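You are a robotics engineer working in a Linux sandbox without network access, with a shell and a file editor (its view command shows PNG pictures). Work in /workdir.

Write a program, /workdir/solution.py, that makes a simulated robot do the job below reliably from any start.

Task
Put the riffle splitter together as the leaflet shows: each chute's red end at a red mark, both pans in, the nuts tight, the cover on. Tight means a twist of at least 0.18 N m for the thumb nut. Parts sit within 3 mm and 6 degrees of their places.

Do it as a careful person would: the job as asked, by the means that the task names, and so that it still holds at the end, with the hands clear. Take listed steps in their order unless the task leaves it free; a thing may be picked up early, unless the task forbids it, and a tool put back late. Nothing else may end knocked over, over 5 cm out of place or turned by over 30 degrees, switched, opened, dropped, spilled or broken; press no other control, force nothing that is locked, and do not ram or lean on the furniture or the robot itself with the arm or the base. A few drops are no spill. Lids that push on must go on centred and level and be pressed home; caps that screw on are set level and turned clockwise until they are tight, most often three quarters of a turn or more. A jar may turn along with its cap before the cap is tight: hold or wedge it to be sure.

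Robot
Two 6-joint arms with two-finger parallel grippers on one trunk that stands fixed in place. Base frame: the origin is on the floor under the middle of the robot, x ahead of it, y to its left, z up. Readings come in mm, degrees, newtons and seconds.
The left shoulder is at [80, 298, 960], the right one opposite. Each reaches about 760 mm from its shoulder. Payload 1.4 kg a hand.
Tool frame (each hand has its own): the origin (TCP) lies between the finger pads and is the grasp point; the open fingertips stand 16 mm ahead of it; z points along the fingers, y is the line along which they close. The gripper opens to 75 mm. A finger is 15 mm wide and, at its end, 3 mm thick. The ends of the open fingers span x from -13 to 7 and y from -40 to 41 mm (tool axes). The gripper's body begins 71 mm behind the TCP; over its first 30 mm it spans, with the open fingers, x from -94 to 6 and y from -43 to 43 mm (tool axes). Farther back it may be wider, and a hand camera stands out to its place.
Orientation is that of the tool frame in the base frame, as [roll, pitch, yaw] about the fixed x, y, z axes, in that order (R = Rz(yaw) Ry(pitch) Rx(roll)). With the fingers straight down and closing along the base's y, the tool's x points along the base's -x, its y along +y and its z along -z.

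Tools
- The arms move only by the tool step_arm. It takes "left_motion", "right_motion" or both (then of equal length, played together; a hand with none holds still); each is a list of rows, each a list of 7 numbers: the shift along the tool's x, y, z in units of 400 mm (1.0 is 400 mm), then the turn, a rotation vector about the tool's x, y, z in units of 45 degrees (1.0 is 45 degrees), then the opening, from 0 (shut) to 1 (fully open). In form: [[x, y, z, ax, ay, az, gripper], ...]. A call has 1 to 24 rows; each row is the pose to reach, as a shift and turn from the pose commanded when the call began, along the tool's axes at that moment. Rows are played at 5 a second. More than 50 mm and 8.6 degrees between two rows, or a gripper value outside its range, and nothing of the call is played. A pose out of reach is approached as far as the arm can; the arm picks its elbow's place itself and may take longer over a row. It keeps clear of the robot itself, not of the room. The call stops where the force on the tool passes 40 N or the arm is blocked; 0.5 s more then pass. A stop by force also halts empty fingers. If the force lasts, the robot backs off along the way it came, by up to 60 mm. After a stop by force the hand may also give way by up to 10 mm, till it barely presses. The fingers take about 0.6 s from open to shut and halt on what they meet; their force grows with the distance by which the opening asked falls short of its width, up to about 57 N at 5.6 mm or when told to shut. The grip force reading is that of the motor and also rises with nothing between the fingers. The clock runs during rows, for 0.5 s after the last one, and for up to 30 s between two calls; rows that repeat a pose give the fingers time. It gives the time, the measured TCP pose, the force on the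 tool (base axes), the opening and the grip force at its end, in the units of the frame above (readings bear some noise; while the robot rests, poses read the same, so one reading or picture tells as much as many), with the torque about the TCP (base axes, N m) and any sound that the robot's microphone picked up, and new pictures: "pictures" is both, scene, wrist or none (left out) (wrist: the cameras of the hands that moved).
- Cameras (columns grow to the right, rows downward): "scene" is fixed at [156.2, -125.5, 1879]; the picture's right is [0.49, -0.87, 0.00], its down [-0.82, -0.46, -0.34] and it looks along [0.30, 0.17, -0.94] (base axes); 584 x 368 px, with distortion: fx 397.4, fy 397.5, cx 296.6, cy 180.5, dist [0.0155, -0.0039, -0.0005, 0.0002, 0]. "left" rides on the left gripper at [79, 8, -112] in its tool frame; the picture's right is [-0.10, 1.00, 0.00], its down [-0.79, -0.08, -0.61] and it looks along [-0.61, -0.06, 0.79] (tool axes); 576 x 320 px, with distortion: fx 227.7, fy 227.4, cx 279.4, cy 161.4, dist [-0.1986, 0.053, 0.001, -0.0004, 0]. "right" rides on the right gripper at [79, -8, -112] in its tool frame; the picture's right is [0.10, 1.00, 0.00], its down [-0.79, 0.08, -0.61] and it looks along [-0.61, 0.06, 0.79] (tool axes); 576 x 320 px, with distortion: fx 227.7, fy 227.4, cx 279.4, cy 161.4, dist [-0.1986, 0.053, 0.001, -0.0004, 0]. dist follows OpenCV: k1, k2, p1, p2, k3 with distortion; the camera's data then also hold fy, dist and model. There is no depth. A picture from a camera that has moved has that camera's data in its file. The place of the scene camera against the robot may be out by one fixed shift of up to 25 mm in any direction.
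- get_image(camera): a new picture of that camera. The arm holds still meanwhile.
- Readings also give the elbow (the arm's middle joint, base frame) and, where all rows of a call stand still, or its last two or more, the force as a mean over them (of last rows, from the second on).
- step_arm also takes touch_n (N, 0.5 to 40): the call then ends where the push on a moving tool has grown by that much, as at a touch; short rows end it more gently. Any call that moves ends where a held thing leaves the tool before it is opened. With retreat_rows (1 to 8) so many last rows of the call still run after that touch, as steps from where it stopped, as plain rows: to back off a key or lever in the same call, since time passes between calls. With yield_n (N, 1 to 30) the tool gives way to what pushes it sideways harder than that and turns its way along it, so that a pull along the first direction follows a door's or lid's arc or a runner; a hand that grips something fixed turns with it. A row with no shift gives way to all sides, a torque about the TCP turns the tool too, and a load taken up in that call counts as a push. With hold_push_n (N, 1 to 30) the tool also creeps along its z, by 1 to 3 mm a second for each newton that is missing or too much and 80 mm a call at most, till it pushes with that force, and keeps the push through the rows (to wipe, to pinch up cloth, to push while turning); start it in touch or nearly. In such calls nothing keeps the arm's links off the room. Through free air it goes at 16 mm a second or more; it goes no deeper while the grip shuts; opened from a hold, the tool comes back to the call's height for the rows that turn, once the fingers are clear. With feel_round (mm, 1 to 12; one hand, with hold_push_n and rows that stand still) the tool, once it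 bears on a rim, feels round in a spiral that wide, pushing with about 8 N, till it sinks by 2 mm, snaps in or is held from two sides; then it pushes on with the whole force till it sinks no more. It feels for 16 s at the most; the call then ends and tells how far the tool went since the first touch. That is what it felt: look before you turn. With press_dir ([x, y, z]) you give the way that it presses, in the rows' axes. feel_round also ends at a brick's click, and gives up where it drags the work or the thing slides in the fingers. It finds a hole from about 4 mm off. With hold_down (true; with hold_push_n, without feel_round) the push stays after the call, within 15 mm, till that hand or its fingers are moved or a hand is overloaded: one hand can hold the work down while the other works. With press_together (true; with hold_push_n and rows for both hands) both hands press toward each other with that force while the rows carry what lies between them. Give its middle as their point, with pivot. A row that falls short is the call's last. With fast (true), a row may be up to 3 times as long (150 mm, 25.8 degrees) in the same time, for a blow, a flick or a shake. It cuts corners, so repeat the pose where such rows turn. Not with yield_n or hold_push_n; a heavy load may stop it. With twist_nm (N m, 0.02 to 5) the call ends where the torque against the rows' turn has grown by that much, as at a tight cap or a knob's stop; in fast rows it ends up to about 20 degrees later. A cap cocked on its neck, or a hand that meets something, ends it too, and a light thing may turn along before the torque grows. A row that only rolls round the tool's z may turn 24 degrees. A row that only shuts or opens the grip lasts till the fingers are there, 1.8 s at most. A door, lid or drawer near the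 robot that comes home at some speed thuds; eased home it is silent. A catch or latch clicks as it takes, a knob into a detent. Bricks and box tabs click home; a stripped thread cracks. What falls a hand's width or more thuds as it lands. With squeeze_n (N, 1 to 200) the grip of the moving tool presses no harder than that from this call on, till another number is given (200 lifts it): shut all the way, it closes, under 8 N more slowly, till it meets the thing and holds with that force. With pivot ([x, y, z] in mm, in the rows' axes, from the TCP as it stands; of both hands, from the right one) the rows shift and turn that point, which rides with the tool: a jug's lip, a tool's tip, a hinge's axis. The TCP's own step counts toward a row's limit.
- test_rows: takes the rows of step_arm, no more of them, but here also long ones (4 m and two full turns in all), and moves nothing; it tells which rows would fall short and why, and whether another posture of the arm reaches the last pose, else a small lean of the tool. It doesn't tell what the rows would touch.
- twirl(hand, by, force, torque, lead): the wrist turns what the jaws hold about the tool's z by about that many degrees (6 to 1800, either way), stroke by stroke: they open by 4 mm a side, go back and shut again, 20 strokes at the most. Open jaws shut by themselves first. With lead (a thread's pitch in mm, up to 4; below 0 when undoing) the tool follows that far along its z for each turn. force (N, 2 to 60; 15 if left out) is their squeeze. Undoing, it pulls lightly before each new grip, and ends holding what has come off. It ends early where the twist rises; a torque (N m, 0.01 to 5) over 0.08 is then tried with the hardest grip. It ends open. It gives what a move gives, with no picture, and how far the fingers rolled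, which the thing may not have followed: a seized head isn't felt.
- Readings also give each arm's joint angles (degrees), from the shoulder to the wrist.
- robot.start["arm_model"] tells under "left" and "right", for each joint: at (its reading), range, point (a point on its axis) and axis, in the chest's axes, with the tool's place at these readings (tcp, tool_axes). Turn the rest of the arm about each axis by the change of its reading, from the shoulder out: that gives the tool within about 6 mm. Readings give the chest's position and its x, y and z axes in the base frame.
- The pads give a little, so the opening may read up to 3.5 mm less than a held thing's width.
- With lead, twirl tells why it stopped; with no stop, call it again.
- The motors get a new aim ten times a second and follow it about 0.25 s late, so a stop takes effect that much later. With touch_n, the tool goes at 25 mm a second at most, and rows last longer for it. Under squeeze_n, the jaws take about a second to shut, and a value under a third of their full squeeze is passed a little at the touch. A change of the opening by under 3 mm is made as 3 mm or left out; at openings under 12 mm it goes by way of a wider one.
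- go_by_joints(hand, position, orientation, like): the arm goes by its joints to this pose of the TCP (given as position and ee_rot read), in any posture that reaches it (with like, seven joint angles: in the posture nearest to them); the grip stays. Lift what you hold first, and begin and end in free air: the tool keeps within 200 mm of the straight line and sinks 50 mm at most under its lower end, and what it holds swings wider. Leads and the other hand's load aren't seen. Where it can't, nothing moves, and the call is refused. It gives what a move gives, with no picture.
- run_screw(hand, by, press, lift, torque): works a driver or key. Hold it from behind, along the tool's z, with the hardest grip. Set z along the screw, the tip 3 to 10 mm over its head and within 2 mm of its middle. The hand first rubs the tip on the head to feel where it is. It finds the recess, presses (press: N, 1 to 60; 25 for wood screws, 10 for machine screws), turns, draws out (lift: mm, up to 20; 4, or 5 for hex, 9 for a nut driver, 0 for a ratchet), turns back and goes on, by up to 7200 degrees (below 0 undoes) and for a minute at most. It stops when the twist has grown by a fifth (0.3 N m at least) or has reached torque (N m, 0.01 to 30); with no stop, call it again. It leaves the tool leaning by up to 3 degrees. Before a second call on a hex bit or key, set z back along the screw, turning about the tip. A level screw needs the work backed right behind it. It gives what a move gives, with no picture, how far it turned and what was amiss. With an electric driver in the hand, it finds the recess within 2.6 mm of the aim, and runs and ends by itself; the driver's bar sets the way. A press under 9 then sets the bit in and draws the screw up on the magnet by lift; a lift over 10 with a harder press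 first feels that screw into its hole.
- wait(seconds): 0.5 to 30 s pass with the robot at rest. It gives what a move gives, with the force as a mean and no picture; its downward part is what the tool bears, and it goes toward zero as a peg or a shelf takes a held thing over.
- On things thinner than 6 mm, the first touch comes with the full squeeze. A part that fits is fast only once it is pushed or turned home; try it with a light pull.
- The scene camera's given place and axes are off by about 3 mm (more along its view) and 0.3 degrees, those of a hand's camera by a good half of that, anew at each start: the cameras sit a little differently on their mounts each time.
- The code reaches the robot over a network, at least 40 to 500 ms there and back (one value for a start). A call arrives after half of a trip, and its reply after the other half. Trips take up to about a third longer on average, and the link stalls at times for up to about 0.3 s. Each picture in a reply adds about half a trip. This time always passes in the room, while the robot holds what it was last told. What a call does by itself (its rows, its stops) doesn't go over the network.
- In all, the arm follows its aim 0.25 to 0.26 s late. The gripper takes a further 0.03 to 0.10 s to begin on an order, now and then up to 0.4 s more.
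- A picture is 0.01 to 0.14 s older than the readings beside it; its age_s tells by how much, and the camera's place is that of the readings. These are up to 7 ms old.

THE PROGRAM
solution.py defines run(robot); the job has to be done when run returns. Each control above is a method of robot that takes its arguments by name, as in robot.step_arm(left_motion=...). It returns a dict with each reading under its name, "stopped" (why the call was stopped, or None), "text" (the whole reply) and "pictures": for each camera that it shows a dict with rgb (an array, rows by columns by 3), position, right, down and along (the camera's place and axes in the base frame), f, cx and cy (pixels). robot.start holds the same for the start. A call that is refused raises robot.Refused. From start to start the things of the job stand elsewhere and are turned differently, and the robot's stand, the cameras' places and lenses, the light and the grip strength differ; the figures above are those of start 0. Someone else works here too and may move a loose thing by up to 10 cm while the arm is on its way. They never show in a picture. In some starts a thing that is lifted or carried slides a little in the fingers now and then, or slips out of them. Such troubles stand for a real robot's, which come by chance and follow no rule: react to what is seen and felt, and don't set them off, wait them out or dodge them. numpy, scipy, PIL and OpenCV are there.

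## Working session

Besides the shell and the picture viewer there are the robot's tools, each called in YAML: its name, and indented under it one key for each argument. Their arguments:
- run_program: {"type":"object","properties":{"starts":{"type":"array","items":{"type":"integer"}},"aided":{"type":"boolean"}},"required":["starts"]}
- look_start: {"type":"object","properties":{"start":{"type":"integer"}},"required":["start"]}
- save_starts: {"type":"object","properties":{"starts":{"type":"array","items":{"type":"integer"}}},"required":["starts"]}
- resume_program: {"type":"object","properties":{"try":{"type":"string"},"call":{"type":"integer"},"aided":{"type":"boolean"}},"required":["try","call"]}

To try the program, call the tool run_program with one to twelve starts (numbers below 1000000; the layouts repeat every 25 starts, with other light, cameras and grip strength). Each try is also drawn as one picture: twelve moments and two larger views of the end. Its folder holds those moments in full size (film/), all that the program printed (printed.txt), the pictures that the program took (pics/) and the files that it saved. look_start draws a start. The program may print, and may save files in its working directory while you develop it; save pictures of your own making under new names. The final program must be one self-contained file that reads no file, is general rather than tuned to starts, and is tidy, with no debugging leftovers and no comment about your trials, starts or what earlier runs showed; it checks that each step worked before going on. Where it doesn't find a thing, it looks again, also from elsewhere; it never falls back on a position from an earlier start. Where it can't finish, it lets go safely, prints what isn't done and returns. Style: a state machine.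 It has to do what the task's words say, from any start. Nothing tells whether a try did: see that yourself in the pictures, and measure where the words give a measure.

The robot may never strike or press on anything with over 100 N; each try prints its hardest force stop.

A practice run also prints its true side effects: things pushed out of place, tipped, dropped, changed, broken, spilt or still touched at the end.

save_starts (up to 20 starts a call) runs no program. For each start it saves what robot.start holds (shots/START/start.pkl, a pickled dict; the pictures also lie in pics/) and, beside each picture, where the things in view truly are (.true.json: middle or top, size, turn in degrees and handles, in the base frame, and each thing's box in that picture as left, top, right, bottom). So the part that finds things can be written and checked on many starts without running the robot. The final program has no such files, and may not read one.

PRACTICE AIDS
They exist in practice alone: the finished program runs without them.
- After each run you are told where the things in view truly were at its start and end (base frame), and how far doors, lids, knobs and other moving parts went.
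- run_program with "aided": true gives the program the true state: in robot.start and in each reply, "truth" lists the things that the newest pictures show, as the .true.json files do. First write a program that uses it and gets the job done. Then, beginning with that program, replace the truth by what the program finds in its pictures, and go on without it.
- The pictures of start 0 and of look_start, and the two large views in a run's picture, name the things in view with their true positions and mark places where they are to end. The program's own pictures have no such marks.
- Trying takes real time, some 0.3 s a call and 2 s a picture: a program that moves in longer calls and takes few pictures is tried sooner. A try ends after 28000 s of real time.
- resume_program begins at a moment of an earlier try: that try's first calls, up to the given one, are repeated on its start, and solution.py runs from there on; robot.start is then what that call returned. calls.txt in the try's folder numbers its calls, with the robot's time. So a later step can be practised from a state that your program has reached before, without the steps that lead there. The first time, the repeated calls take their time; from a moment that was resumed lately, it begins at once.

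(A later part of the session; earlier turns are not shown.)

```bash
cd /workdir; cat src/e_view.py src/f_belief.py
```

```text
# ---------------------------------------------------------------- pictures

GAMMA = 2.2
MIXES = np.array([[-1, 0, 1], [1, -1.3, .3], [-.8, -.2, 0], [.1, .45, .45], [.1, .45, .45]], np.float32)
BLUR_BIAS = np.array([.17, .65, -.48, 0, 0])        # pixels by which blur moves each kind of edge outward
BLUENESS = np.array([0, 3, 2, 0, 1, 0])               # order of the materials in hue; 0 where it is not certain
COLOUR = np.array([NOTHING, BLUE, STEEL, STEEL, BENCH, RED])     # black and steel are both grey


class View:
    """A picture with its lens and colours; for a hand camera also which pixels the hand leaves free."""

    def __init__(self, picture, mount=None, width=0.0):
        self.lens = np.array([[picture['f'], 0, picture['cx']], [0, picture.get('fy', picture['f']), picture['cy']],
                              [0, 0, 1]])
        self.dist = np.array(picture.get('dist', np.zeros(5)), float)
        rgb = picture['rgb'].astype(np.float32)
        self.size = rgb.shape[1::-1]
        if mount is None:
            hand = np.zeros(rgb.shape[:2], np.uint8)
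            grey = np.median(rgb[rgb.min(2) > np.percentile(rgb.min(2), 75)], axis=0)
        else:
            fingers = self.covered(mount, finger_corners(width, 1)) | self.covered(mount, finger_corners(width, -1))
            hand = fingers | self.covered(mount, corners_of((-94, 6), (-43, 43), (-58, -100)))
            grey = rgb[cv2.erode(fingers, np.ones((11, 11), np.uint8)) > 0].mean(0)
        self.rgb = rgb = rgb * (grey.mean() / grey)
        self.free = cv2.distanceTransform(1 - hand, cv2.DIST_L2, 3)
        self.light = cv2.GaussianBlur(100 * (rgb / 100) ** GAMMA, (0, 0), 0.5)
        self.materials = self.classify()

    def classify(self):
        """The material that each pixel looks like; paper and walls pass for steel."""
        r, g, b = cv2.split(cv2.GaussianBlur(self.rgb, (0, 0), 0.7))
        total = r + g + b + 15
        warm, red = (r - b) / total, (r - np.maximum(g, b)) / total
        brown = (warm > 0.1) & (red > 0.04) & (self.free > 3)
        bench_warm, bench_total = (np.median(a[brown]) if brown.any() else 0.0 for a in (warm, total))
        bench = (warm > 0.62 * bench_warm) & (red > 0.02) & (r - b > 0.42 * bench_warm * bench_total)
        tests = [self.free < 2.5, red > 0.2, warm < -0.13, bench, total < 0.7 * bench_total]
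        return np.select(tests, [NOTHING, RED, BLUE, BENCH, BLACK], STEEL).astype(np.uint8)

    def covered(self, mount, corners):
        """The pixels behind a convex piece of the hand."""
        seen = apply(inv(mount), np.linspace(corners[:, None], corners[None], 6).reshape(-1, 3))
        pixels = self.project(seen[seen[:, 2] > 0.4 * np.linalg.norm(seen, axis=1)])
        return cv2.fillConvexPoly(np.zeros(self.size[::-1], np.uint8), cv2.convexHull(pixels.round().astype(np.int32)), 1)

    def project(self, points):
        xy = points[:, :2] / np.maximum(points[:, 2:], 1e-3)
        x, y = xy.T
        k1, k2, p1, p2, k3 = self.dist
        r = x * x + y * y
        bent = xy * (1 + r * (k1 + r * (k2 + r * k3)))[:, None]
        bent += np.c_[2 * p1 * x * y + p2 * (r + 2 * x * x), p1 * (r + 2 * y * y) + 2 * p2 * x * y]
        return bent * np.diag(self.lens)[:2] + self.lens[:2, 2]

    def slopes(self, points):
        """Pixels per mm along the camera's axes."""
        return np.stack([(self.project(points + 0.1 * e) - self.project(points)) / 0.1 for e in np.eye(3)], -1)

    def rays(self, pixels):
        xy = cv2.undistortPointsIter(np.asarray(pixels, float).reshape(-1, 1, 2), self.lens, self.dist, None, None,
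                                     (cv2.TERM_CRITERIA_COUNT, 20, 0)).reshape(-1, 2)
        return unit(np.c_[xy, np.ones(len(xy))])

    def sample(self, image, pixels):
        return cv2.remap(image, pixels.astype(np.float32), None, cv2.INTER_LINEAR, borderMode=cv2.BORDER_REPLICATE)

    def material_at(self, pixels):
        return cv2.remap(self.materials, pixels.astype(np.float32), None, cv2.INTER_NEAREST)

    def open_at(self, pixels):
        """Whether pixels lie in the picture and clear of the hand."""
        inside = ((pixels > 2) & (pixels < np.array(self.size) - 3)).all(-1)
        return inside & (self.sample(self.free, np.clip(pixels, -1, 1e4).reshape(len(pixels), -1, 2))
                         .reshape(inside.shape) > 2.5)

    def responses(self, pixels, normals, kinds, reach, masked):
        """Offsets along the normals, and how much the picture looks like an edge of each kind there."""
        steps = np.arange(-reach - 3, reach + 3.1, 0.5)
        grid = pixels[:, None] + (steps + BLUR_BIAS[kinds, None])[..., None] * normals[:, None]
        along = normals[:, None, ::-1] * [1, -1]
        colours = sum(self.sample(self.light, grid + k * along) for k in (-2, -0.7, 0.7, 2)) / 4
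        level = (gaussian_filter1d(colours.mean(-1), 4, axis=1) + 10) * 1.76
        signal = np.einsum('nsc,nc->ns', colours, MIXES[kinds])
        soft = gaussian_filter1d(signal, 0.8, axis=1)
        ridge = np.minimum(gaussian_filter1d(signal, 1.6, axis=1, order=2) * -12,
                           3 * (soft - np.maximum(np.roll(soft, 4, 1), np.roll(soft, -4, 1))))
        step = gaussian_filter1d(signal, 1.4, axis=1, order=1) * -6
        response = np.select([kinds[:, None] == RIDGE, kinds[:, None] == RIM], [ridge, np.maximum(ridge, 0.7 * np.abs(step))], step) / level
        return steps, response * (self.open_at(grid) if masked else 1)

    def find_edges(self, pixels, normals, kinds, sigma, masked):
        """Offset along each normal, and strength, of the edge of that kind which is both strong and near."""
        steps, response = self.responses(pixels, normals, kinds, np.ceil(2.5 * sigma.max()), masked)
        offsets, left, middle, right = steps[6:-6], response[:, 5:-7], response[:, 6:-6], response[:, 7:-5]
        score = np.where((middle >= left) & (middle > right), np.sqrt(middle.clip(0, 0.6)), 0)
        at = (score * np.exp(-0.5 * (offsets / sigma[:, None]) ** 2)).argmax(1)
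        a, b, c, s = (v[np.arange(len(at)), at] for v in (left, middle, right, score))
        return offsets[at] + 0.25 * (a - c) / np.minimum(a - 2 * b + c, -1e-6) * (s > 0), b * (s > 0)
# ---------------------------------------------------------------- what is known, and how well
# One Kalman filter holds the bench's height, each arm's hidden errors and the pose of each part.
# Its coordinates are those of the base frame, but with z = 0 on the bench top.

BENCH_HEIGHT = 740.0                  # first guess
OFFSETS, DRIFT, MOUNT = slice(0, 6), slice(6, 12), slice(12, 18)
DRIFT_SIGMA = np.array([.2, .25, .3, .3, .3, .3])
BACKLASH = np.array([.15, .05, .05, .05, .11, .11])
BLOOM = 1.0                           # pixels by which a black outline may seem wider or narrower all round


class Limb:
    """The hidden errors of one arm and its camera."""

    def __init__(self, belief, sign, mount):
        self.belief, self.sign, self.given_mount = belief, sign, mount
        self.errors = np.zeros(18)
        self.index = belief.grow(spread(*[2.5] * 6, *DRIFT_SIGMA, 1.3, 1.3, 2.8, .2, .2, .2))
        self.q, self.slack = np.zeros(6), np.zeros(6)
        belief.limbs.append(self)

    def read(self, q, heading):
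        """Takes in new joint readings, reached in the directions of heading."""
        keep = np.exp(-np.linalg.norm(q - self.q) / 30)
        self.slack = np.clip(self.slack - heading * np.abs(q - self.q), -BACKLASH, BACKLASH)
        self.q = q
        self.errors[DRIFT] *= keep
        self.belief.loosen(self.index[DRIFT], spread(*DRIFT_SIGMA) * (1 - keep ** 2), keep)

    def hidden(self):
        """True joint angles less their readings."""
        return self.errors[OFFSETS] + self.errors[DRIFT] + self.slack

    def mount(self):
        return self.given_mount @ shift(*self.errors[MOUNT][:3]) @ turn(self.errors[MOUNT][3:])

    def where(self, q=None):
        return shift(z=-self.belief.height) @ chain(self.sign, (self.q if q is None else q) + self.hidden())[0]

    def joints(self, pose):
        """The readings at which the tool truly has this pose."""
        return joints_for(self.sign, shift(z=self.belief.height) @ pose) - self.hidden()

    def placed(self):
        """The tool's pose, and its twist for each entry of the state."""
        T, axes, points = chain(self.sign, self.q + self.hidden())
        rates = np.zeros((6, len(self.belief.cov)))
        rates[2, 0] = -1
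        rates[:, self.index[OFFSETS]] = rates[:, self.index[DRIFT]] = twists(axes, points - self.belief.height * EZ)
        return shift(z=-self.belief.height) @ T, rates

    def camera(self):
        T, rates = self.placed()
        T = T @ self.mount()
        rates[:, self.index[MOUNT]] = body_twists(T)
        return T, rates


def image_normals(view, local, points, tangents, outs):
    """Pixels of edge points, their outward normals in the picture, and how squarely each edge is seen."""
    seen = apply(local, points)
    pixels = view.project(seen)
    along = view.project(seen + tangents @ local[:3, :3].T) - pixels
    normals = unit(along[:, ::-1] * [1, -1])
    outward = np.sum((view.project(seen + outs @ local[:3, :3].T) - pixels) * normals, 1)
    return pixels, np.where(outward[:, None] < 0, -normals, normals), np.linalg.norm(along, axis=1) * seen[:, 2] / view.lens[0, 0]


class Part:
    """A part with its pose on its holder: the bench (None), a limb or another part."""
    masked = True

    def __init__(self, belief, kind, pose, cov, holder=None):
        self.belief, self.kind = belief, kind
        self.shape = SHAPES.get('toppled' if kind == 'chute' and tilt_of(pose) > 45 else kind)
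        self.holder, self.pose = holder, pose
        self.index = belief.grow(cov) if cov is not None else None
        self.match = self.shown = 0
        self.seat = self.source = None

    def where(self):
        return self.holder.where() @ self.pose if self.holder else self.pose

    def placed(self):
        T, rates = self.holder.placed() if self.holder else (np.eye(4), np.zeros((6, len(self.belief.cov))))
        T = T @ self.pose
        if self.index is not None:
            rates[:, self.index] = body_twists(T)
        return T, rates

    def put(self, holder, where, cov):
        self.holder, self.pose = holder, inv(holder.where()) @ where if holder else where
        self.belief.loosen(self.index, cov, 0)

    def unsettle(self, cov):
        """Adds doubt that is given at the tool for a held part, and else at the part's middle along the bench's axes."""
        pose = self.where()
        place = self.holder.where() if isinstance(self.holder, Limb) else shift(*apply(pose, self.shape.middle))
        self.belief.loosen(self.index, about(inv(pose) @ place, cov))

    def edges(self, view, camera):
        """The edge points that the camera sees: their places on the part, normals in the picture and kinds."""
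        local = inv(camera) @ self.where()
        eye = inv(local)[:3, 3]
        points, tangents, outs, materials, kinds = self.shape.outline(eye, np.clip(np.linalg.norm(eye) / 40, 3, 9))
        pixels, normals, square = image_normals(view, local, points, tangents, outs)
        keep = (apply(local, points)[:, 2] > 30) & view.open_at(pixels) & (square > 0.2)
        points, pixels, normals, materials, kinds = (a[keep] for a in (points, pixels, normals, materials, kinds))
        if not len(points):
            return points, normals, kinds
        seen = apply(local, points)
        rays = np.vstack([unit(seen), view.rays(pixels + 2.2 * normals), view.rays(pixels - 1.2 * normals)])
        depth, material = (a.reshape(3, -1) for a in self.belief.cast(camera, rays, self.belief.parts))
        far, border = np.linalg.norm(seen, axis=1), kinds < 0
        kinds = np.where(border, np.where(materials == BLACK, DARK, HUE), kinds)
        plain = (material[1] != materials) & (material[2] == materials) & ((kinds == DARK) | (BLUENESS[material[1]] > 0))
        keep = (depth[0] > far - 3) & (depth[1] > far - 12) & (plain | ~border)
        flip = (kinds == HUE) & (BLUENESS[materials] < BLUENESS[material[1]])
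        return points[keep], np.where(flip[:, None], -normals, normals)[keep], kinds[keep]

    def support(self, view, camera):
        """For each colour that the part brings into the picture, the share of its pixels that do show it."""
        seen = apply(inv(camera) @ self.where(), self.shape.skin)
        pixels = view.project(seen[seen[:, 2] > 0.5 * np.linalg.norm(seen, axis=1)]).clip(0, view.size)
        if len(pixels) < len(seen) / 3:
            return {}
        pixels = np.stack(np.meshgrid(*np.linspace(pixels.min(0), pixels.max(0), 44).T), -1)
        shown, area = view.material_at(pixels).ravel(), np.prod(pixels[1, 1] - pixels[0, 0])
        rays, others = view.rays(pixels), [part for part in self.belief.parts if part is not self]
        (behind, plain), (depth, own) = (self.belief.cast(camera, rays, parts) for parts in (others, [self]))
        counts = (depth < behind) & (shown != NOTHING) & (plain != NOTHING) & (COLOUR[own] != COLOUR[plain])
        chosen = {colour: counts & (COLOUR[own] == colour) for colour in (BLUE, STEEL, RED)}
        return {colour: float(np.mean(COLOUR[shown[these]] == colour)) for colour, these in chosen.items()
                if these.sum() * area > (14 if colour == RED else 60)}


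class Fingers(Part):
    """The open fingers' outline, which tells how the camera sits on the hand."""
    masked = False

    def __init__(self, limb, width):
        super().__init__(limb.belief, 'fingers', np.eye(4), None, limb)
        lines = (((6, 2.9, 12), (6, 6.65, -9), 1), ((6, 9.2, -17), (6, 17.9, -38), 1), ((-15.2, 0, 8), (-36.6, 0, -25), -1))
        self.lines = np.array([[(point + width / 2 * EY) * flip, unit(np.subtract(b, a)) * flip, out * EY * flip]
                               for a, b, out in lines for point in np.linspace(a, b, 9) for flip in (1, np.array([1, -1, 1]))])

    def edges(self, view, camera):
        normals = image_normals(view, inv(camera) @ self.where(), *self.lines.transpose(1, 0, 2))[1]
        return self.lines[:, 0], normals, np.full(len(normals), DARK)


class Belief:
    def __init__(self, height):
        self.height, self.cov = height, spread(20)
        self.limbs, self.parts, self.walls, self.unknown = [], [], [], []

    def grow(self, cov):
        old = len(self.cov)
        self.cov = block_diag(self.cov, cov)
        return np.arange(old, len(self.cov))

    def loosen(self, index, cov, keep=1.0):
        self.cov[index] *= keep
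        self.cov[:, index] *= keep
        self.cov[np.ix_(index, index)] += cov

    def add(self, kind, pose, cov):
        self.parts.append(Part(self, kind, pose, cov))
        return self.parts[-1]

    def save(self):
        return (self.height, [limb.errors.copy() for limb in self.limbs], [(part, part.pose) for part in self.parts],
                self.cov.copy())

    def restore(self, saved, change=None):
        self.height, self.cov, self.parts = saved[0], saved[3].copy(), [part for part, _ in saved[2]]
        change = np.zeros(len(self.cov)) if change is None else change
        self.height += change[0]
        for limb, errors in zip(self.limbs, saved[1]):
            limb.errors = errors + change[limb.index]
        for part, pose in saved[2]:
            part.pose = pose @ shift(*change[part.index[:3]]) @ turn(change[part.index[3:]])

    def cast(self, camera, rays, parts):
        """Depth and material along rays of the camera, with these parts on the bench."""
        down = -rays @ camera[2, :3]
        depth = np.where(down > 0.05, camera[2, 3] / np.maximum(down, 0.05) + 2, np.inf)
        material = np.where(down > 0.05, BENCH, NOTHING)
        for shape, pose in self.walls + [(part.shape, part.where()) for part in parts]:
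            local = inv(camera) @ pose
            near = np.flatnonzero(np.linalg.norm(np.cross(rays, apply(local, shape.middle)), axis=1) < shape.radius)
            if len(near):
                d, m = shape.cast(inv(local)[:3, 3], rays[near] @ local[:3, :3])
                front = d < depth[near]
                depth[near[front]], material[near[front]] = d[front], m[front]
        return depth, material

    @staticmethod
    def rows(view, camera, part, points, normals):
        """Where points of a part fall in the picture, and how their shifts along normals depend on the state."""
        pose, rates = part.placed()
        world = apply(pose, points)
        seen = apply(inv(camera[0]), world)
        pull = np.einsum('ni,nij->nj', normals, view.slopes(seen)) @ camera[0][:3, :3].T
        return view.project(seen), np.c_[pull, np.cross(world, pull) * np.radians(1)], rates - camera[1]

    def align(self, view, limb, frame):
        """Brings the frame's blue roughly onto the blue of a picture, from farther off than its edges would be found."""
        pixels = np.stack(np.meshgrid(*[np.arange(0., size, 4) for size in view.size]), -1)
        blue = cv2.copyMakeBorder(np.float32([0, 1, -1, -1, -1, 0])[view.material_at(pixels)], *[25] * 4, cv2.BORDER_CONSTANT)
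        for _ in range(2):
            camera = limb.camera()
            drawn = self.cast(camera[0], view.rays(pixels), [frame])[1].reshape(pixels.shape[:2]) == BLUE
            scores = cv2.matchTemplate(blue, drawn.astype(np.float32), cv2.TM_CCORR)
            miss = 4.0 * (np.array(cv2.minMaxLoc(scores)[3]) - 25)
            _, rows, rates = self.rows(view, camera, frame, np.tile([-30, 0, 20], (2, 1)), np.eye(2))
            rows = rows @ rates
            gain = self.cov @ rows.T @ np.linalg.inv(rows @ self.cov @ rows.T + spread(2, 2))
            self.restore(self.save(), gain @ miss)

    def leap(self, view, limb, parts):
        """Tries a grid of the three changes of state that move the picture most; gives the best and the doubt left."""
        camera, rates, fits = limb.camera(), [], []
        for part in parts:
            points, normals, kinds = part.edges(view, camera[0])
            if len(points) >= 4:
                pixels, rows, twist = self.rows(view, camera, part, points, normals)
                rates.append(rows @ twist)
                fits.append(view.responses(pixels, normals, kinds, 22, part.masked)[1])
        if sum(map(len, rates)) < 12:
            return np.zeros(len(self.cov)), self.cov
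        rates, fits = np.vstack(rates), gaussian_filter1d(np.sqrt(np.vstack(fits).clip(0, 0.4)), 1.5, axis=1)
        power, patterns = (a[..., -3:] for a in np.linalg.eigh(rates @ self.cov @ rates.T))
        ways = self.cov @ rates.T @ patterns / np.sqrt(power)
        moves = rates @ ways
        counts = np.clip(np.percentile(np.abs(moves), 85, axis=0) * 3.6, 1, 14).astype(int)
        grid = corners_of(*[np.linspace(-4, 4, 2 * count + 1) for count in counts])
        at = (2 * grid @ moves.T + fits.shape[1] / 2).astype(int).clip(0, fits.shape[1] - 1)
        scores = fits[np.arange(len(fits)), at].sum(1) - 0.05 * np.sqrt(len(fits)) * np.sum(grid ** 2, axis=1)
        return ways @ grid[scores.argmax()], self.cov - ways * (1 - (0.9 / counts) ** 2) @ ways.T

    def observe(self, view, limb, parts, rounds=4):
        """Fits the state to the edges of these parts in one picture; each part notes how well it matched."""
        saved, prior = self.save(), self.cov.copy()
        change, rough = self.leap(view, limb, parts)
        self.restore(saved, change)
        cov = rough
        for step in range(rounds):
            found, camera = [], limb.camera()
            for part in parts:
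                points, normals, kinds = part.edges(view, camera[0])
                part.shown, part.match = len(points), 0.0
                if len(points) < 4:
                    continue
                pixels, rows, rates = self.rows(view, camera, part, points, normals)
                wide, tight = (np.sqrt(np.sum(rows @ (rates @ c @ rates.T) * rows, 1).clip(0)) for c in (rough, cov))
                sigma = np.maximum(np.minimum(wide, 14) * 0.5 ** step, 2 * tight.clip(0.5, 7))
                offset, strength = view.find_edges(pixels, normals, kinds, sigma, part.masked)
                weight = np.clip(strength / 0.25, 0, 1) ** 2 * (strength > 0.06)
                part.match = float(np.mean((strength > 0.08) & (np.abs(offset) < 1.5)))
                found.append((part, points, normals, pixels + offset[:, None] * normals, weight, sigma, kinds == DARK))
            for _ in range(3):
                info, drive, camera = np.zeros_like(prior), np.zeros(len(prior)), limb.camera()
                for part, points, normals, goals, weight, sigma, dark in found:
                    pixels, rows, rates = self.rows(view, camera, part, points, normals)
                    miss = np.sum((goals - pixels) * normals, 1)
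                    w = weight / (1 + (miss / (0.8 * sigma)) ** 2) ** 2 / (1.0 + (0.5 * sigma) ** 2)
                    weighted = rows.T * w - np.outer(rows.T @ (w * dark), w * dark) / (w @ dark + BLOOM ** -2)
                    info += rates.T @ (weighted @ rows) @ rates
                    drive += rates.T @ (weighted @ miss)
                cov = np.linalg.solve(np.eye(len(prior)) + prior @ info, prior)
                change = cov @ (drive + info @ change)
                self.restore(saved, change)
        self.cov = (cov + cov.T) / 2
        return found
```

```bash
cd /workdir; cat src/f_find.py src/g_grips.py src/j_eyes.py
```

```text
# ---------------------------------------------------------------- finding things
# Pictures are laid onto a grid on the bench top. A part shows there by the outline of its top.

CELL, CORNER, CELLS = 2.0, np.array([100.0, -850.0]), (425, 850)
GROUND = np.c_[np.indices(CELLS).reshape(2, -1).T * CELL + CORNER, np.zeros(np.prod(CELLS))]
ON_BENCH, TUMBLED = spread(2.5, 2.5, .1, .1, .1, 3), spread(2.5, 2.5, .6, 1.2, 1.2, 3)
GREY_SHARE = dict(chute=0.33, nut=0.68, pan=0.88, hopper=0.85, cover=0.92)     # of a part's pixels, at the least
RED_SHARE = 0.42

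# A way to rest: the part's pose under the middle of its top, that top's outline and height, the materials
# that may show at the point anchor of the top, and the turns to try. Points in a plane are complex numbers.
Rest = namedtuple('Rest', 'pose outline height materials anchor yaws')


def oblong(x, y):
    """Points on a rectangle, and the doubled angles of their normals."""
    t, u = (np.linspace(-0.85, 0.85, int(np.clip(size / 4, 2, 8))) for size in (x, y))
    return np.r_[t * x + 1j * y, t * x - 1j * y, 1j * u * y + x, 1j * u * y - x], np.repeat([-1, 1], [2 * len(t), 2 * len(u)])


def circle(radius):
    ring = np.exp(2j * np.pi * np.arange(16) / 16)
    return radius * ring, ring ** 2


def lying(kind, turned, step=5):
    """The rest of a box-like part that has been turned over."""
    corners = apply(turned, [SHAPES[kind].low, SHAPES[kind].high])
    x, y, z = np.abs(corners[1] - corners[0]) / 2
    return Rest(shift(*(z * EZ - corners.mean(0))) @ turned, oblong(x, y), 2 * z, (STEEL, BLACK), 0, np.arange(0, 360, step))


HALF_TURN = np.arange(-90, 90, 2.5)
UPRIGHT = dict(chute=Rest(SAME, oblong(25.5, 6.5), 50, (RED,), 22, np.arange(0, 360, 5)),
               pan=Rest(SAME, oblong(29, 86.4), 42, (STEEL, BLACK), 0, HALF_TURN),
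               hopper=Rest(SAME, oblong(45, 93), 46, (STEEL, BLACK), 45, np.arange(0, 360, 2.5)),
               cover=Rest(SAME, oblong(47, 95), 9.5, (STEEL, BLACK), 0, HALF_TURN),
               nut=Rest(SAME, circle(13), 14, (BLACK,), 0, [0]))
TOPPLED = dict(chute=[lying('chute', turned) for turned in (rx(90), ry(90), ry(-90))],
               pan=[lying('pan', turned, 2.5) for turned in (ry(90), rx(180))], hopper=[], cover=[], nut=[])


class Overview:
    """A picture as seen from straight above: the material in each cell, and the direction of its edges."""

    def __init__(self, view, camera):
        self.eye = camera[:3, 3]
        seen = apply(inv(camera), GROUND)
        far = np.linalg.norm(seen, axis=1)
        pixels = view.project(seen).clip(-9, 1e4).reshape(*CELLS, 2)
        steep = (seen[:, 2] > 0.5 * far) & (self.eye[2] > 0.42 * far)
        self.materials = view.material_at(pixels) * (steep.reshape(CELLS) & view.open_at(pixels))
        colours = np.log(view.sample(cv2.GaussianBlur(view.rgb, (0, 0), 0.6), pixels) + 8)
        slope = sum(way * cv2.Sobel(colours, -1, *order, scale=1 / 8) for way, order in ((1, (0, 1)), (1j, (1, 0))))
        field = np.mean(slope * slope, axis=2) * (self.materials != NOTHING)
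        field /= np.abs(field) + 0.03 ** 2
        self.field = cv2.GaussianBlur(field.real, (0, 0), 0.7) + 1j * cv2.GaussianBlur(field.imag, (0, 0), 0.7)

    def outlines(self, rest, cells, level):
        """Poses of a part that has its anchor in one of these cells, best outline first, each with its score."""
        scale = self.eye[2] / (self.eye[2] - rest.height - level)
        points, normals = rest.outline
        scores = []
        for spin in np.exp(1j * np.radians(rest.yaws)):
            offsets = (points - rest.anchor) * spin * scale / CELL
            offsets = (offsets.real.round() * CELLS[1] + offsets.imag.round()).astype(int)
            found = self.field.take(cells[:, None] + offsets, mode='clip') * np.conj(normals * spin ** 2).astype(np.complex64)
            scores.append((found.real - 0.5 * np.abs(found.imag)).clip(-0.1).mean(1))
        scores, places = np.array(scores), self.eye[:2] + (GROUND[cells, :2] - self.eye[:2]) / scale
        while scores.size and scores.max() > (0.3 if len(rest.yaws) > 1 else 0.42):
            i, j = np.unravel_index(scores.argmax(), scores.shape)
            yield scores[i, j], flat(*places[j], level, rest.yaws[i]) @ shift(-rest.anchor) @ rest.pose
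            scores[np.ix_(np.abs(wrap(np.array(rest.yaws) - rest.yaws[i])) < 12, np.linalg.norm(places - places[j], axis=1) < 12)] = 0


def largest_patch(mask, closing):
    """Centre, half sizes and turn of the rectangle round the largest patch of cells; the turn is within 45 degrees."""
    mask = cv2.morphologyEx(mask.astype(np.uint8), cv2.MORPH_OPEN, np.ones((3, 3)))
    count, labels, stats, _ = cv2.connectedComponentsWithStats(cv2.morphologyEx(mask, cv2.MORPH_CLOSE, np.ones((closing, closing))))
    if count < 2:
        return None
    points = GROUND[labels.ravel() == 1 + stats[1:, cv2.CC_STAT_AREA].argmax(), :2]
    centre, size, angle = cv2.minAreaRect(points.astype(np.float32))
    yaw = wrap(angle, 90)
    return flat(*centre, 0, yaw), np.array(size if abs(wrap(angle - yaw, 180)) < 45 else size[::-1]) / 2


class Bench:
    """The bench top as far as it has been seen; walls are taken to stand behind it and at its right end."""

    def __init__(self):
        self.seen, self.bare = np.zeros(CELLS), np.zeros(CELLS)
        self.pose, self.half = SAME, np.zeros(2)

    def add(self, overview):
        self.seen += overview.materials != NOTHING
        self.bare += overview.materials == BENCH
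        self.pose, self.half = largest_patch(self.bare > 0.4 * self.seen, 9) or (self.pose, self.half)

    def inside(self, points):
        """How far each point lies from the nearest edge."""
        return (self.half - np.abs(apply(inv(self.pose), points)[..., :2])).min(-1)

    def walls(self):
        s, (x, y) = Shape(5000), self.half
        s.box((x, x + 200), (-y - 200, y + 900), (0, 900), NOTHING, False)
        s.box((-x - 900, x), (-y - 200, -y), (0, 900), NOTHING, False)
        return s, self.pose

    def leaflet(self, frame):
        """The leaflet, whose foot hides the bench behind the frame."""
        xs, ys = np.linspace(5, 100, 14), np.linspace(-200, 200, 28)
        outside, inside = (np.vstack([corners_of(-k * np.array([3, 9]), ys, (0,)),
                                      corners_of(xs, np.outer((1, -1), 211 + k * np.array([3, 9])).ravel(), (0,))]) for k in (1, -1))
        points, signs = np.vstack([outside, inside]), np.repeat([1, -1], len(inside))
        places = apply(frame, corners_of(np.arange(100, 260, 2), np.arange(-150, 150, 4), (0,)))
        best = []
        for yaw in yaw_of(self.pose) + np.arange(-9, 9.1, 1.5):
            cells = (((places[:, None] + apply(rz(yaw), points))[..., :2] - CORNER) / CELL).round().astype(int)
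            scores = (self.bare > 0).take(cells @ (CELLS[1], 1), mode='clip') @ signs
            best.append((scores.max(), *places[scores.argmax()], yaw))
        return SHAPES['leaflet'], flat(*max(best)[1:])


def backing(part, view, camera):
    """For each colour of a part that is in view, its support as a multiple of what is convincing."""
    return {colour: share / (RED_SHARE if colour == RED else GREY_SHARE[part.kind])
            for colour, share in part.support(view, camera).items()}


def plausible(part, view, camera):
    shares = backing(part, view, camera)
    return min(shares.values(), default=0) > 0.6 and (RED in shares or part.kind != 'chute')


def openness(belief, view, camera, pose):
    """Over 1 if a chute at pose shows an open top, by its thin rims or by an uneven look; None if that top is not in view."""
    points, normals, kinds = Part(belief, 'chute', pose, None).edges(view, camera)
    rims, local = kinds == RIDGE, inv(camera) @ pose
    if rims.sum() < 12:
        return None
    tries = (view.project(apply(local, points[rims] + y * EY)) for y in (-2, -1, 0, 1, 2))
    shown = max(np.mean(view.find_edges(pixels, normals[rims], kinds[rims], np.ones(len(pixels)), True)[1] > 0.08) for pixels in tries)
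    inside = view.project(apply(local, corners_of(np.linspace(-21, 15, 19), np.linspace(-4, 4, 5), (50,))))
    dark, bright = np.percentile(view.sample(view.light, inside[view.open_at(inside)][None]).mean(-1) + 5, (6, 94))
    return shown / 0.8 + np.log(bright / dark) / 1.2


def guesses(belief, bench, camera, overview, rest, level):
    """Scored poses for a part that rests in this way on something level, where nothing known accounts for the picture."""
    lattice = np.zeros(CELLS, bool)
    step = len(rest.materials)
    lattice[::step, ::step] = True
    fitting = np.isin(overview.materials, rest.materials)
    hidden = (overview.materials == NOTHING) & (cv2.dilate(fitting.astype(np.uint8), np.ones((31, 31))) > 0)
    cells = np.flatnonzero(lattice & (fitting | hidden & (np.abs(rest.outline[0]).max() > 60)))
    scale = 1 - (rest.height + level) / overview.eye[2]
    cells = cells[bench.inside(overview.eye + (GROUND[cells] - overview.eye) * scale) > -10]
    expected = belief.cast(camera, unit(apply(inv(camera), GROUND[cells])), belief.parts)[1]
    return overview.outlines(rest, cells[~np.isin(expected, rest.materials)], level)


def prove(belief, view, limb, kind, pose, cov, least):
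    """Adds and returns a part near pose, if its edges match at least that well and its colours do not speak against it."""
    saved = belief.save()
    part = belief.add(kind, pose, cov)
    belief.observe(view, limb, [part])
    shares = backing(part, view, limb.camera()[0])
    note('try', kind, pose[:3, 3].round(), part.shown, round(part.match, 2), round(least, 2), np.array(list(shares.values())))  # DEV
    if part.shown >= 10 and part.match > least and min(shares.values(), default=2) > 1 and (RED in shares or kind != 'chute'):
        return part
    belief.restore(saved)


def detect(belief, bench, view, limb, overview, kind, rests, level=0.0):
    """Adds the parts of a kind that the picture shows and that are not yet known; returns them."""
    camera, added = limb.camera()[0], []
    options = [(*guess, rest) for rest in rests
               for guess in islice(guesses(belief, bench, camera, overview, rest, level), 6 * COUNTS[kind] + 4)]
    for score, pose, rest in sorted(options, key=lambda option: -option[0]):
        others = belief.walls[1:] + [(part.shape, part.where()) for part in belief.parts]
        if sum(part.kind == kind for part in belief.parts) == COUNTS[kind]:
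            break
        if clearance([(SHAPES[kind], shift(z=1) @ pose)], others, 0) > -3 and plausible(Part(belief, kind, pose, None), view, camera):
            doubt = about(inv(rest.pose), ON_BENCH if rest is UPRIGHT[kind] else TUMBLED)
            added.append(prove(belief, view, limb, kind, pose, doubt, max(0.4, 0.9 - score)))
    return list(filter(None, added))
# ---------------------------------------------------------------- ways to hold each part
# A grip is the tool's pose on the part, the width between the pads, the opening to come with, a cost, whether it will
# do for fitting the part or only for moving it about the bench, and by how much the fingers push it aside as they close.

Grip = namedtuple('Grip', 'pose width opening cost fitting aside', defaults=[0.0])
FINGERTIP = 16.0


def hold(tip, yaw, lean, roll=0.0):
    """Tool pose with the middle of the fingertips at tip; a lean points the fingers away from the camera."""
    return shift(*tip) @ rz(yaw) @ rx(roll) @ ry(-lean) @ DOWN @ shift(z=-FINGERTIP)


def both_ways(grips):
    return grips + [grip._replace(pose=rz(180) @ grip.pose) for grip in grips]


def chute_grips():
    leans = (-55, -45, -30, -15, 0, 10, 20, 30, 38, 45, 55)
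    faces = [Grip(hold((x, 0, 36 + abs(lean) / 8), 0, lean), 14.5, opening, abs(lean - 10) / 30 + abs(x) / 15 + (opening < 30) / 2, True)
             for lean in leans for x in (0, -12) for opening in (34, 26)]
    ends = [Grip(hold((0, 0, 36 + abs(lean) / 8), 90, lean), 52, 68, 1 + abs(lean) / 30, False) for lean in leans]
    on_end = [Grip(shift(z=25) @ ry(way) @ hold((0, 0, 10 + lean / 8), 0, lean), 14.5, 34, 1 + lean / 40, False)
              for way in (90, -90) for lean in (0, 15, 30, 42)]
    on_side = [Grip(shift(z=25) @ rx(90) @ hold((0, 0, lean / 8 - 4), yaw, lean), 51.5, 68, 1 + lean / 40, False)
               for yaw in range(0, 360, 90) for lean in (0, 15, 30, 42)]
    return both_ways(faces + ends + on_end + on_side)


def pan_grips():
    leans = (0, 8, 15, 22, 30, 38, 45, 52)
    ends = [Grip(hold((x, y, 24), 0, lean), 2, 22, lean / 60 + abs(x) / 30, True)
            for lean in leans for x in (-12, 0, 10, 16) for y in (86.2, -86.2)]
    sides = [Grip(hold((x, y, 24), 90, lean, np.sign(x) * 3.4), 2, 22, 0.5 + lean / 60 + abs(y) / 100, False)
             for lean in leans for x in (27.7, -27.7) for y in (-60, -30, 0, 30, 60)]
    return both_ways(ends + sides)


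def hopper_grips():
    return both_ways([Grip(hold((x, y, 24), 0, lean), 2, 22, abs(lean - 10) / 40 + abs(x) / 30, True)
                      for lean in (0, 10, 18, 26, 34) for x in (0, -12) for y in (93.1, -93.1)])


def round_hold(low, yaw, lean):
    """Tool pose on an upright knob, with the fingertips down to the height low."""
    return rz(yaw) @ hold((lean / 10, 0, low + lean / 8), 0, lean)


def round_grips(low, width):
    return [Grip(round_hold(low, yaw, lean), width, width + 18, abs(lean - 10) / 40, True)
            for lean in (0, 10, 20, 28, 35, 41, 46, 50) for yaw in range(0, 360, 15)]


def nut_grips():
    """Besides the plain ones, grips that fetch a nut from the end of the reach or from beside something."""
    return round_grips(4, 26) + [
        Grip(hold((lean / 10, 0, 4 + lean / 8 + abs(roll) / 14), yaw, lean, roll) @ shift(y=aside), 26, 35 + 2 * abs(aside),
             1.5 + (roll / 8) ** 2 + abs(aside) / 10, False, aside)
        for lean in (30, 38, 43, 47, 50) for yaw in range(-24, 25, 6) for roll in (-14, -7, 0, 7, 14) for aside in (-7, 0, 7)]


GRIPS = dict(chute=chute_grips(), pan=pan_grips(), hopper=hopper_grips(), nut=nut_grips(), cover=round_grips(18, 25))


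# ---------------------------------------------------------------- looking about

RESTING = spread(.5, .5, .05, .05, .05, .5)
FRAME_VIEWS = (((-126, 90, 175), -15, 8), ((-82, 114, 150), -45, 16), ((-118, -10, 130), 0, 16))     # aim, yaw, lean
SECOND_LOOKS = ((0, 8), (-40, 20), (40, 20), (-60, 30))                                               # yaw, lean
SIDE_VIEWS = (((-130, 240), 0, 0), ((170, 330), 0, 24), ((-60, 390), 15, 0), ((30, 420), 30, 8), ((90, 220), -30, 16),
              ((-130, 400), 0, 0), ((-120, 60), -30, 0), ((200, 430), 15, 32), ((100, 60), -30, 24))


def slab(height):
    s = Shape(5000)
    s.box((0, 1200), (-1000, 1000), (-1, height), NOTHING, False)
    return s, SAME


class Eyes:
    """Keeps the belief in step with what the cameras show."""

    def __init__(self, robot):
        self.robot, self.belief, self.bench = robot, Belief(BENCH_HEIGHT), Bench()
        self.arms = [Arm(robot, self.belief, side) for side in ('left', 'right')]
        self.frame, self.label_votes = None, 0.0
        self.unchecked, self.lost = [], []          # parts let go on the frame; parts that are not where they were

    def parts(self, kind):
        return [part for part in self.belief.parts if part.kind == kind]

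    def missing(self):
        return [kind for kind, count in COUNTS.items() if len(self.parts(kind)) < count]

    def use(self, arm):
        """Clears the way for this arm."""
        for other in self.arms:
            if other is not arm:
                other.park()

    def wary(self, unknown):
        """While things are unknown the hands keep well above the bench."""
        self.belief.unknown = [slab(60)] * unknown

    def chart(self, arm, view):
        self.bench.add(Overview(view, arm.camera()[0]))
        self.belief.walls = [self.bench.walls(), self.bench.leaflet(self.frame.pose)]

    def look(self, arm):
        view = arm.view()
        found = self.belief.observe(view, arm, self.belief.parts)
        snap(self.belief, view, arm, found, sys._getframe(1).f_code.co_name)  # DEV
        return view

    def look_at(self, arm, point, yaw, lean, distance):
        arm.travel(arm.viewpoint(point, yaw, lean, distance), 0, look=True)
        return self.look(arm)

    def look_at_frame(self, arm, aim, yaw, lean):
        arm.travel(arm.viewpoint(self.frame.pose[:3, 3] + np.multiply(aim, (1, arm.sign, 1)), yaw * arm.sign, lean, 40), 0, look=True)

    def viewpoints(self, arm, part, view):
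        """Poses from which to look at a part on the frame, those that show most of it first."""
        aim = part.where()[:3, 3] + (0, 0.6 * arm.sign * part.shape.high[1], part.shape.high[2])
        poses = (arm.viewpoint(aim, yaw * arm.sign, lean, 60) for yaw, lean in SECOND_LOOKS)
        return sorted({pose.tobytes(): pose for pose in poses}.values(), key=lambda pose: -len(part.edges(view, pose @ arm.mount())[0]))

    def refit(self, part, view, arm, doubt, enough=0.5, others=()):
        """Fits a part that matches badly anew, from farther off and from other poses; keeps what is clearly better."""
        start = self.belief.save()
        best, least, few = (start, part.match, part.shown), max(part.match + 0.4 * (1 - enough), 0.45), 0.6 * part.shown
        for pose in [part.pose, *others] if part.match < enough and part.shown >= 8 else ():
            self.belief.restore(start)
            part.pose = pose
            part.unsettle(doubt)
            self.belief.observe(view, arm, [part], 6)
            note('  refit', part.kind, best[2], best[1], part.shown, part.match)  # DEV
            if part.match > least and part.shown > few:
                best, least = (self.belief.save(), part.match, part.shown), part.match + 0.05
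        self.belief.restore(best[0])
        part.match, part.shown = best[1:]

    def lose(self, part, arm):
        note('LOST', part.kind, part.where()[:3, 3])  # DEV
        self.lost.append((arm, part.kind, part.where()))
        self.belief.parts.remove(part)

    def fallen(self, kind, pose):
        """Where a part ends if it falls straight down from pose."""
        others = [(part.shape, part.where()) for part in self.belief.parts if not isinstance(part.holder, Limb)]
        while (room := clearance([(SHAPES[kind], pose)], others)) > 1.5:
            pose = shift(z=-room) @ pose
        return pose

    def retrieve(self, arm, kind, pose, seats):
        """Looks for a part round the pose where it was lost: on the bench, in the seats below, and on what lies below."""
        below = self.fallen(kind, pose)
        seats = [self.frame.where() @ seat for seat in seats]
        options = sorted((seat for seat in seats if np.linalg.norm((seat - pose)[:2, 3]) < 20),
                         key=lambda seat: np.linalg.norm(gap(pose, seat)))[:2] + [below] * bool(below[2, 3] > 5)
        self.use(arm)
        for yaw, lean in SECOND_LOOKS[:3]:
            if kind not in self.missing():
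                break
            view = self.look_at(arm, below[:3, 3], yaw, lean, 130)
            self.review(arm, view, toppled=True)
            for option in options:
                part = kind in self.missing() and prove(self.belief, view, arm, kind, option, spread(3, 3, 6, 4, 4, 3), 0.5)
                if part:
                    part.put(self.frame, part.pose, spread(1.5, 1.5, 2, 2, 2, 1.5))
                    self.unchecked.append(part)

    def review(self, arm, view, toppled=False):
        """Looks for the missing parts in a picture, and anew for those that it does not bear out."""
        camera, doubtful = arm.camera()[0], {}
        for part in [part for part in self.belief.parts if part.holder is None and part.kind in COUNTS]:
            shares = np.minimum(list(backing(part, view, camera).values()), 1)
            near = np.linalg.norm(part.pose[:3, 3] - camera[:3, 3]) < 400
            if len(shares) and (near or shares.max() < 0.5) and (shares.min() < 1 or part.match < 0.3 < part.shown / 60):
                doubtful[part] = shares.mean()
        self.belief.parts = [part for part in self.belief.parts if part not in doubtful]
        overview = Overview(view, camera) if self.missing() else None
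        for rests in ({kind: [rest] for kind, rest in UPRIGHT.items()}, TOPPLED)[:1 + toppled]:
            for kind in self.missing():
                for part in detect(self.belief, self.bench, view, arm, overview, kind, rests[kind]):
                    note('found', kind, part.pose[:3, 3].round(), round(yaw_of(part.pose)), round(tilt_of(part.pose)))  # DEV
                    part.unsettle(RESTING)
                    if toppled and kind == 'chute':
                        part.shape = SHAPES['toppled']
        for part, share in doubtful.items():
            note('doubt', part.kind, part.pose[:2, 3], part.shown, part.match, share)  # DEV
            twin = next((new for new in self.parts(part.kind) if np.abs(gap(part.pose, new.where())).max() < 5), None)
            others = [(other.shape, other.where()) for other in self.belief.parts]
            if twin:
                self.belief.parts[self.belief.parts.index(twin)] = part
                part.pose, part.index, part.match = twin.pose, twin.index, twin.match
            elif share > 0.55 and part.kind in self.missing() and clearance([(part.shape, shift(z=3) @ part.pose)], others, 0) > -3:
                self.belief.parts.append(part)
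            else:  # DEV
                note('GONE')  # DEV

    def spot_frame(self):
        """Finds the frame's blue plate roughly, from above or else from a hand."""
        for camera in ('scene', 'scene', 'left', 'right'):
            picture = self.robot.get_image(camera=camera)['pictures'][camera]
            arm = next((arm for arm in self.arms if arm.side == camera), None)
            view = View(picture, arm.mount(), arm.width) if arm else View(picture)
            patch = largest_patch(Overview(view, shift(z=-self.belief.height - PLATE_TOP) @ camera_pose(picture)).materials == BLUE, 7)
            if patch and np.all(np.abs(patch[1] - (100, 150)) < (30, 45)):
                return self.belief.add('frame', patch[0], spread(20, 20, .05, .05, .05, 3))
            self.use(None)
        raise Trouble('the frame is not to be seen')

    def fix_frame(self, arm):
        """Looks at the frame from three sides, which also tells the arm's hidden errors."""
        self.use(arm)
        for aim in FRAME_VIEWS:
            self.look_at_frame(arm, *aim)
            view, saved = arm.view(), self.belief.save()
            self.belief.align(view, arm, self.frame)
            found = self.belief.observe(view, arm, self.belief.parts, 8)
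            snap(self.belief, view, arm, found, 'fix')  # DEV
            if self.frame.match < 0.5:
                self.belief.restore(saved)
                continue
            if arm is self.arms[1]:
                self.chart(arm, view)
            label = view.project(apply(inv(arm.camera()[0]) @ self.frame.pose, corners_of((-80, -72, -64), (104, 112, 120), (PLATE_TOP,))))
            self.label_votes += np.float32([0, -1, 1, 0, 0, 0])[view.material_at(label[None])].sum()
            arm.fixed = True
        if not arm.fixed:
            raise Trouble('the %s camera does not make out the frame' % arm.side)

    def sweep(self, arm, views, least=0, toppled=False):
        """Looks over an arm's side of the bench, at least from so many places, until nothing is missing."""
        for count, (aim, yaw, lean) in enumerate(views):
            if count >= least and not self.missing():
                break
            self.use(arm)
            view = self.look_at(arm, self.frame.pose[:3, 3] + (aim[0], aim[1] * arm.sign, 0), yaw * arm.sign, lean, 150)
            if least:
                self.chart(arm, view)
            self.review(arm, view, toppled)

    def survey(self):
        self.wary(True)
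        for arm in self.arms:
            if not arm.fixed and arm.width > 70:
                self.belief.observe(arm.view(), arm, [Fingers(arm, arm.width)])
        self.frame = self.frame or self.spot_frame()
        for arm in self.arms:
            self.fix_frame(arm)
        for arm in self.arms[::-1]:
            self.sweep(arm, SIDE_VIEWS[:3], 3)
        self.wary(False)
```

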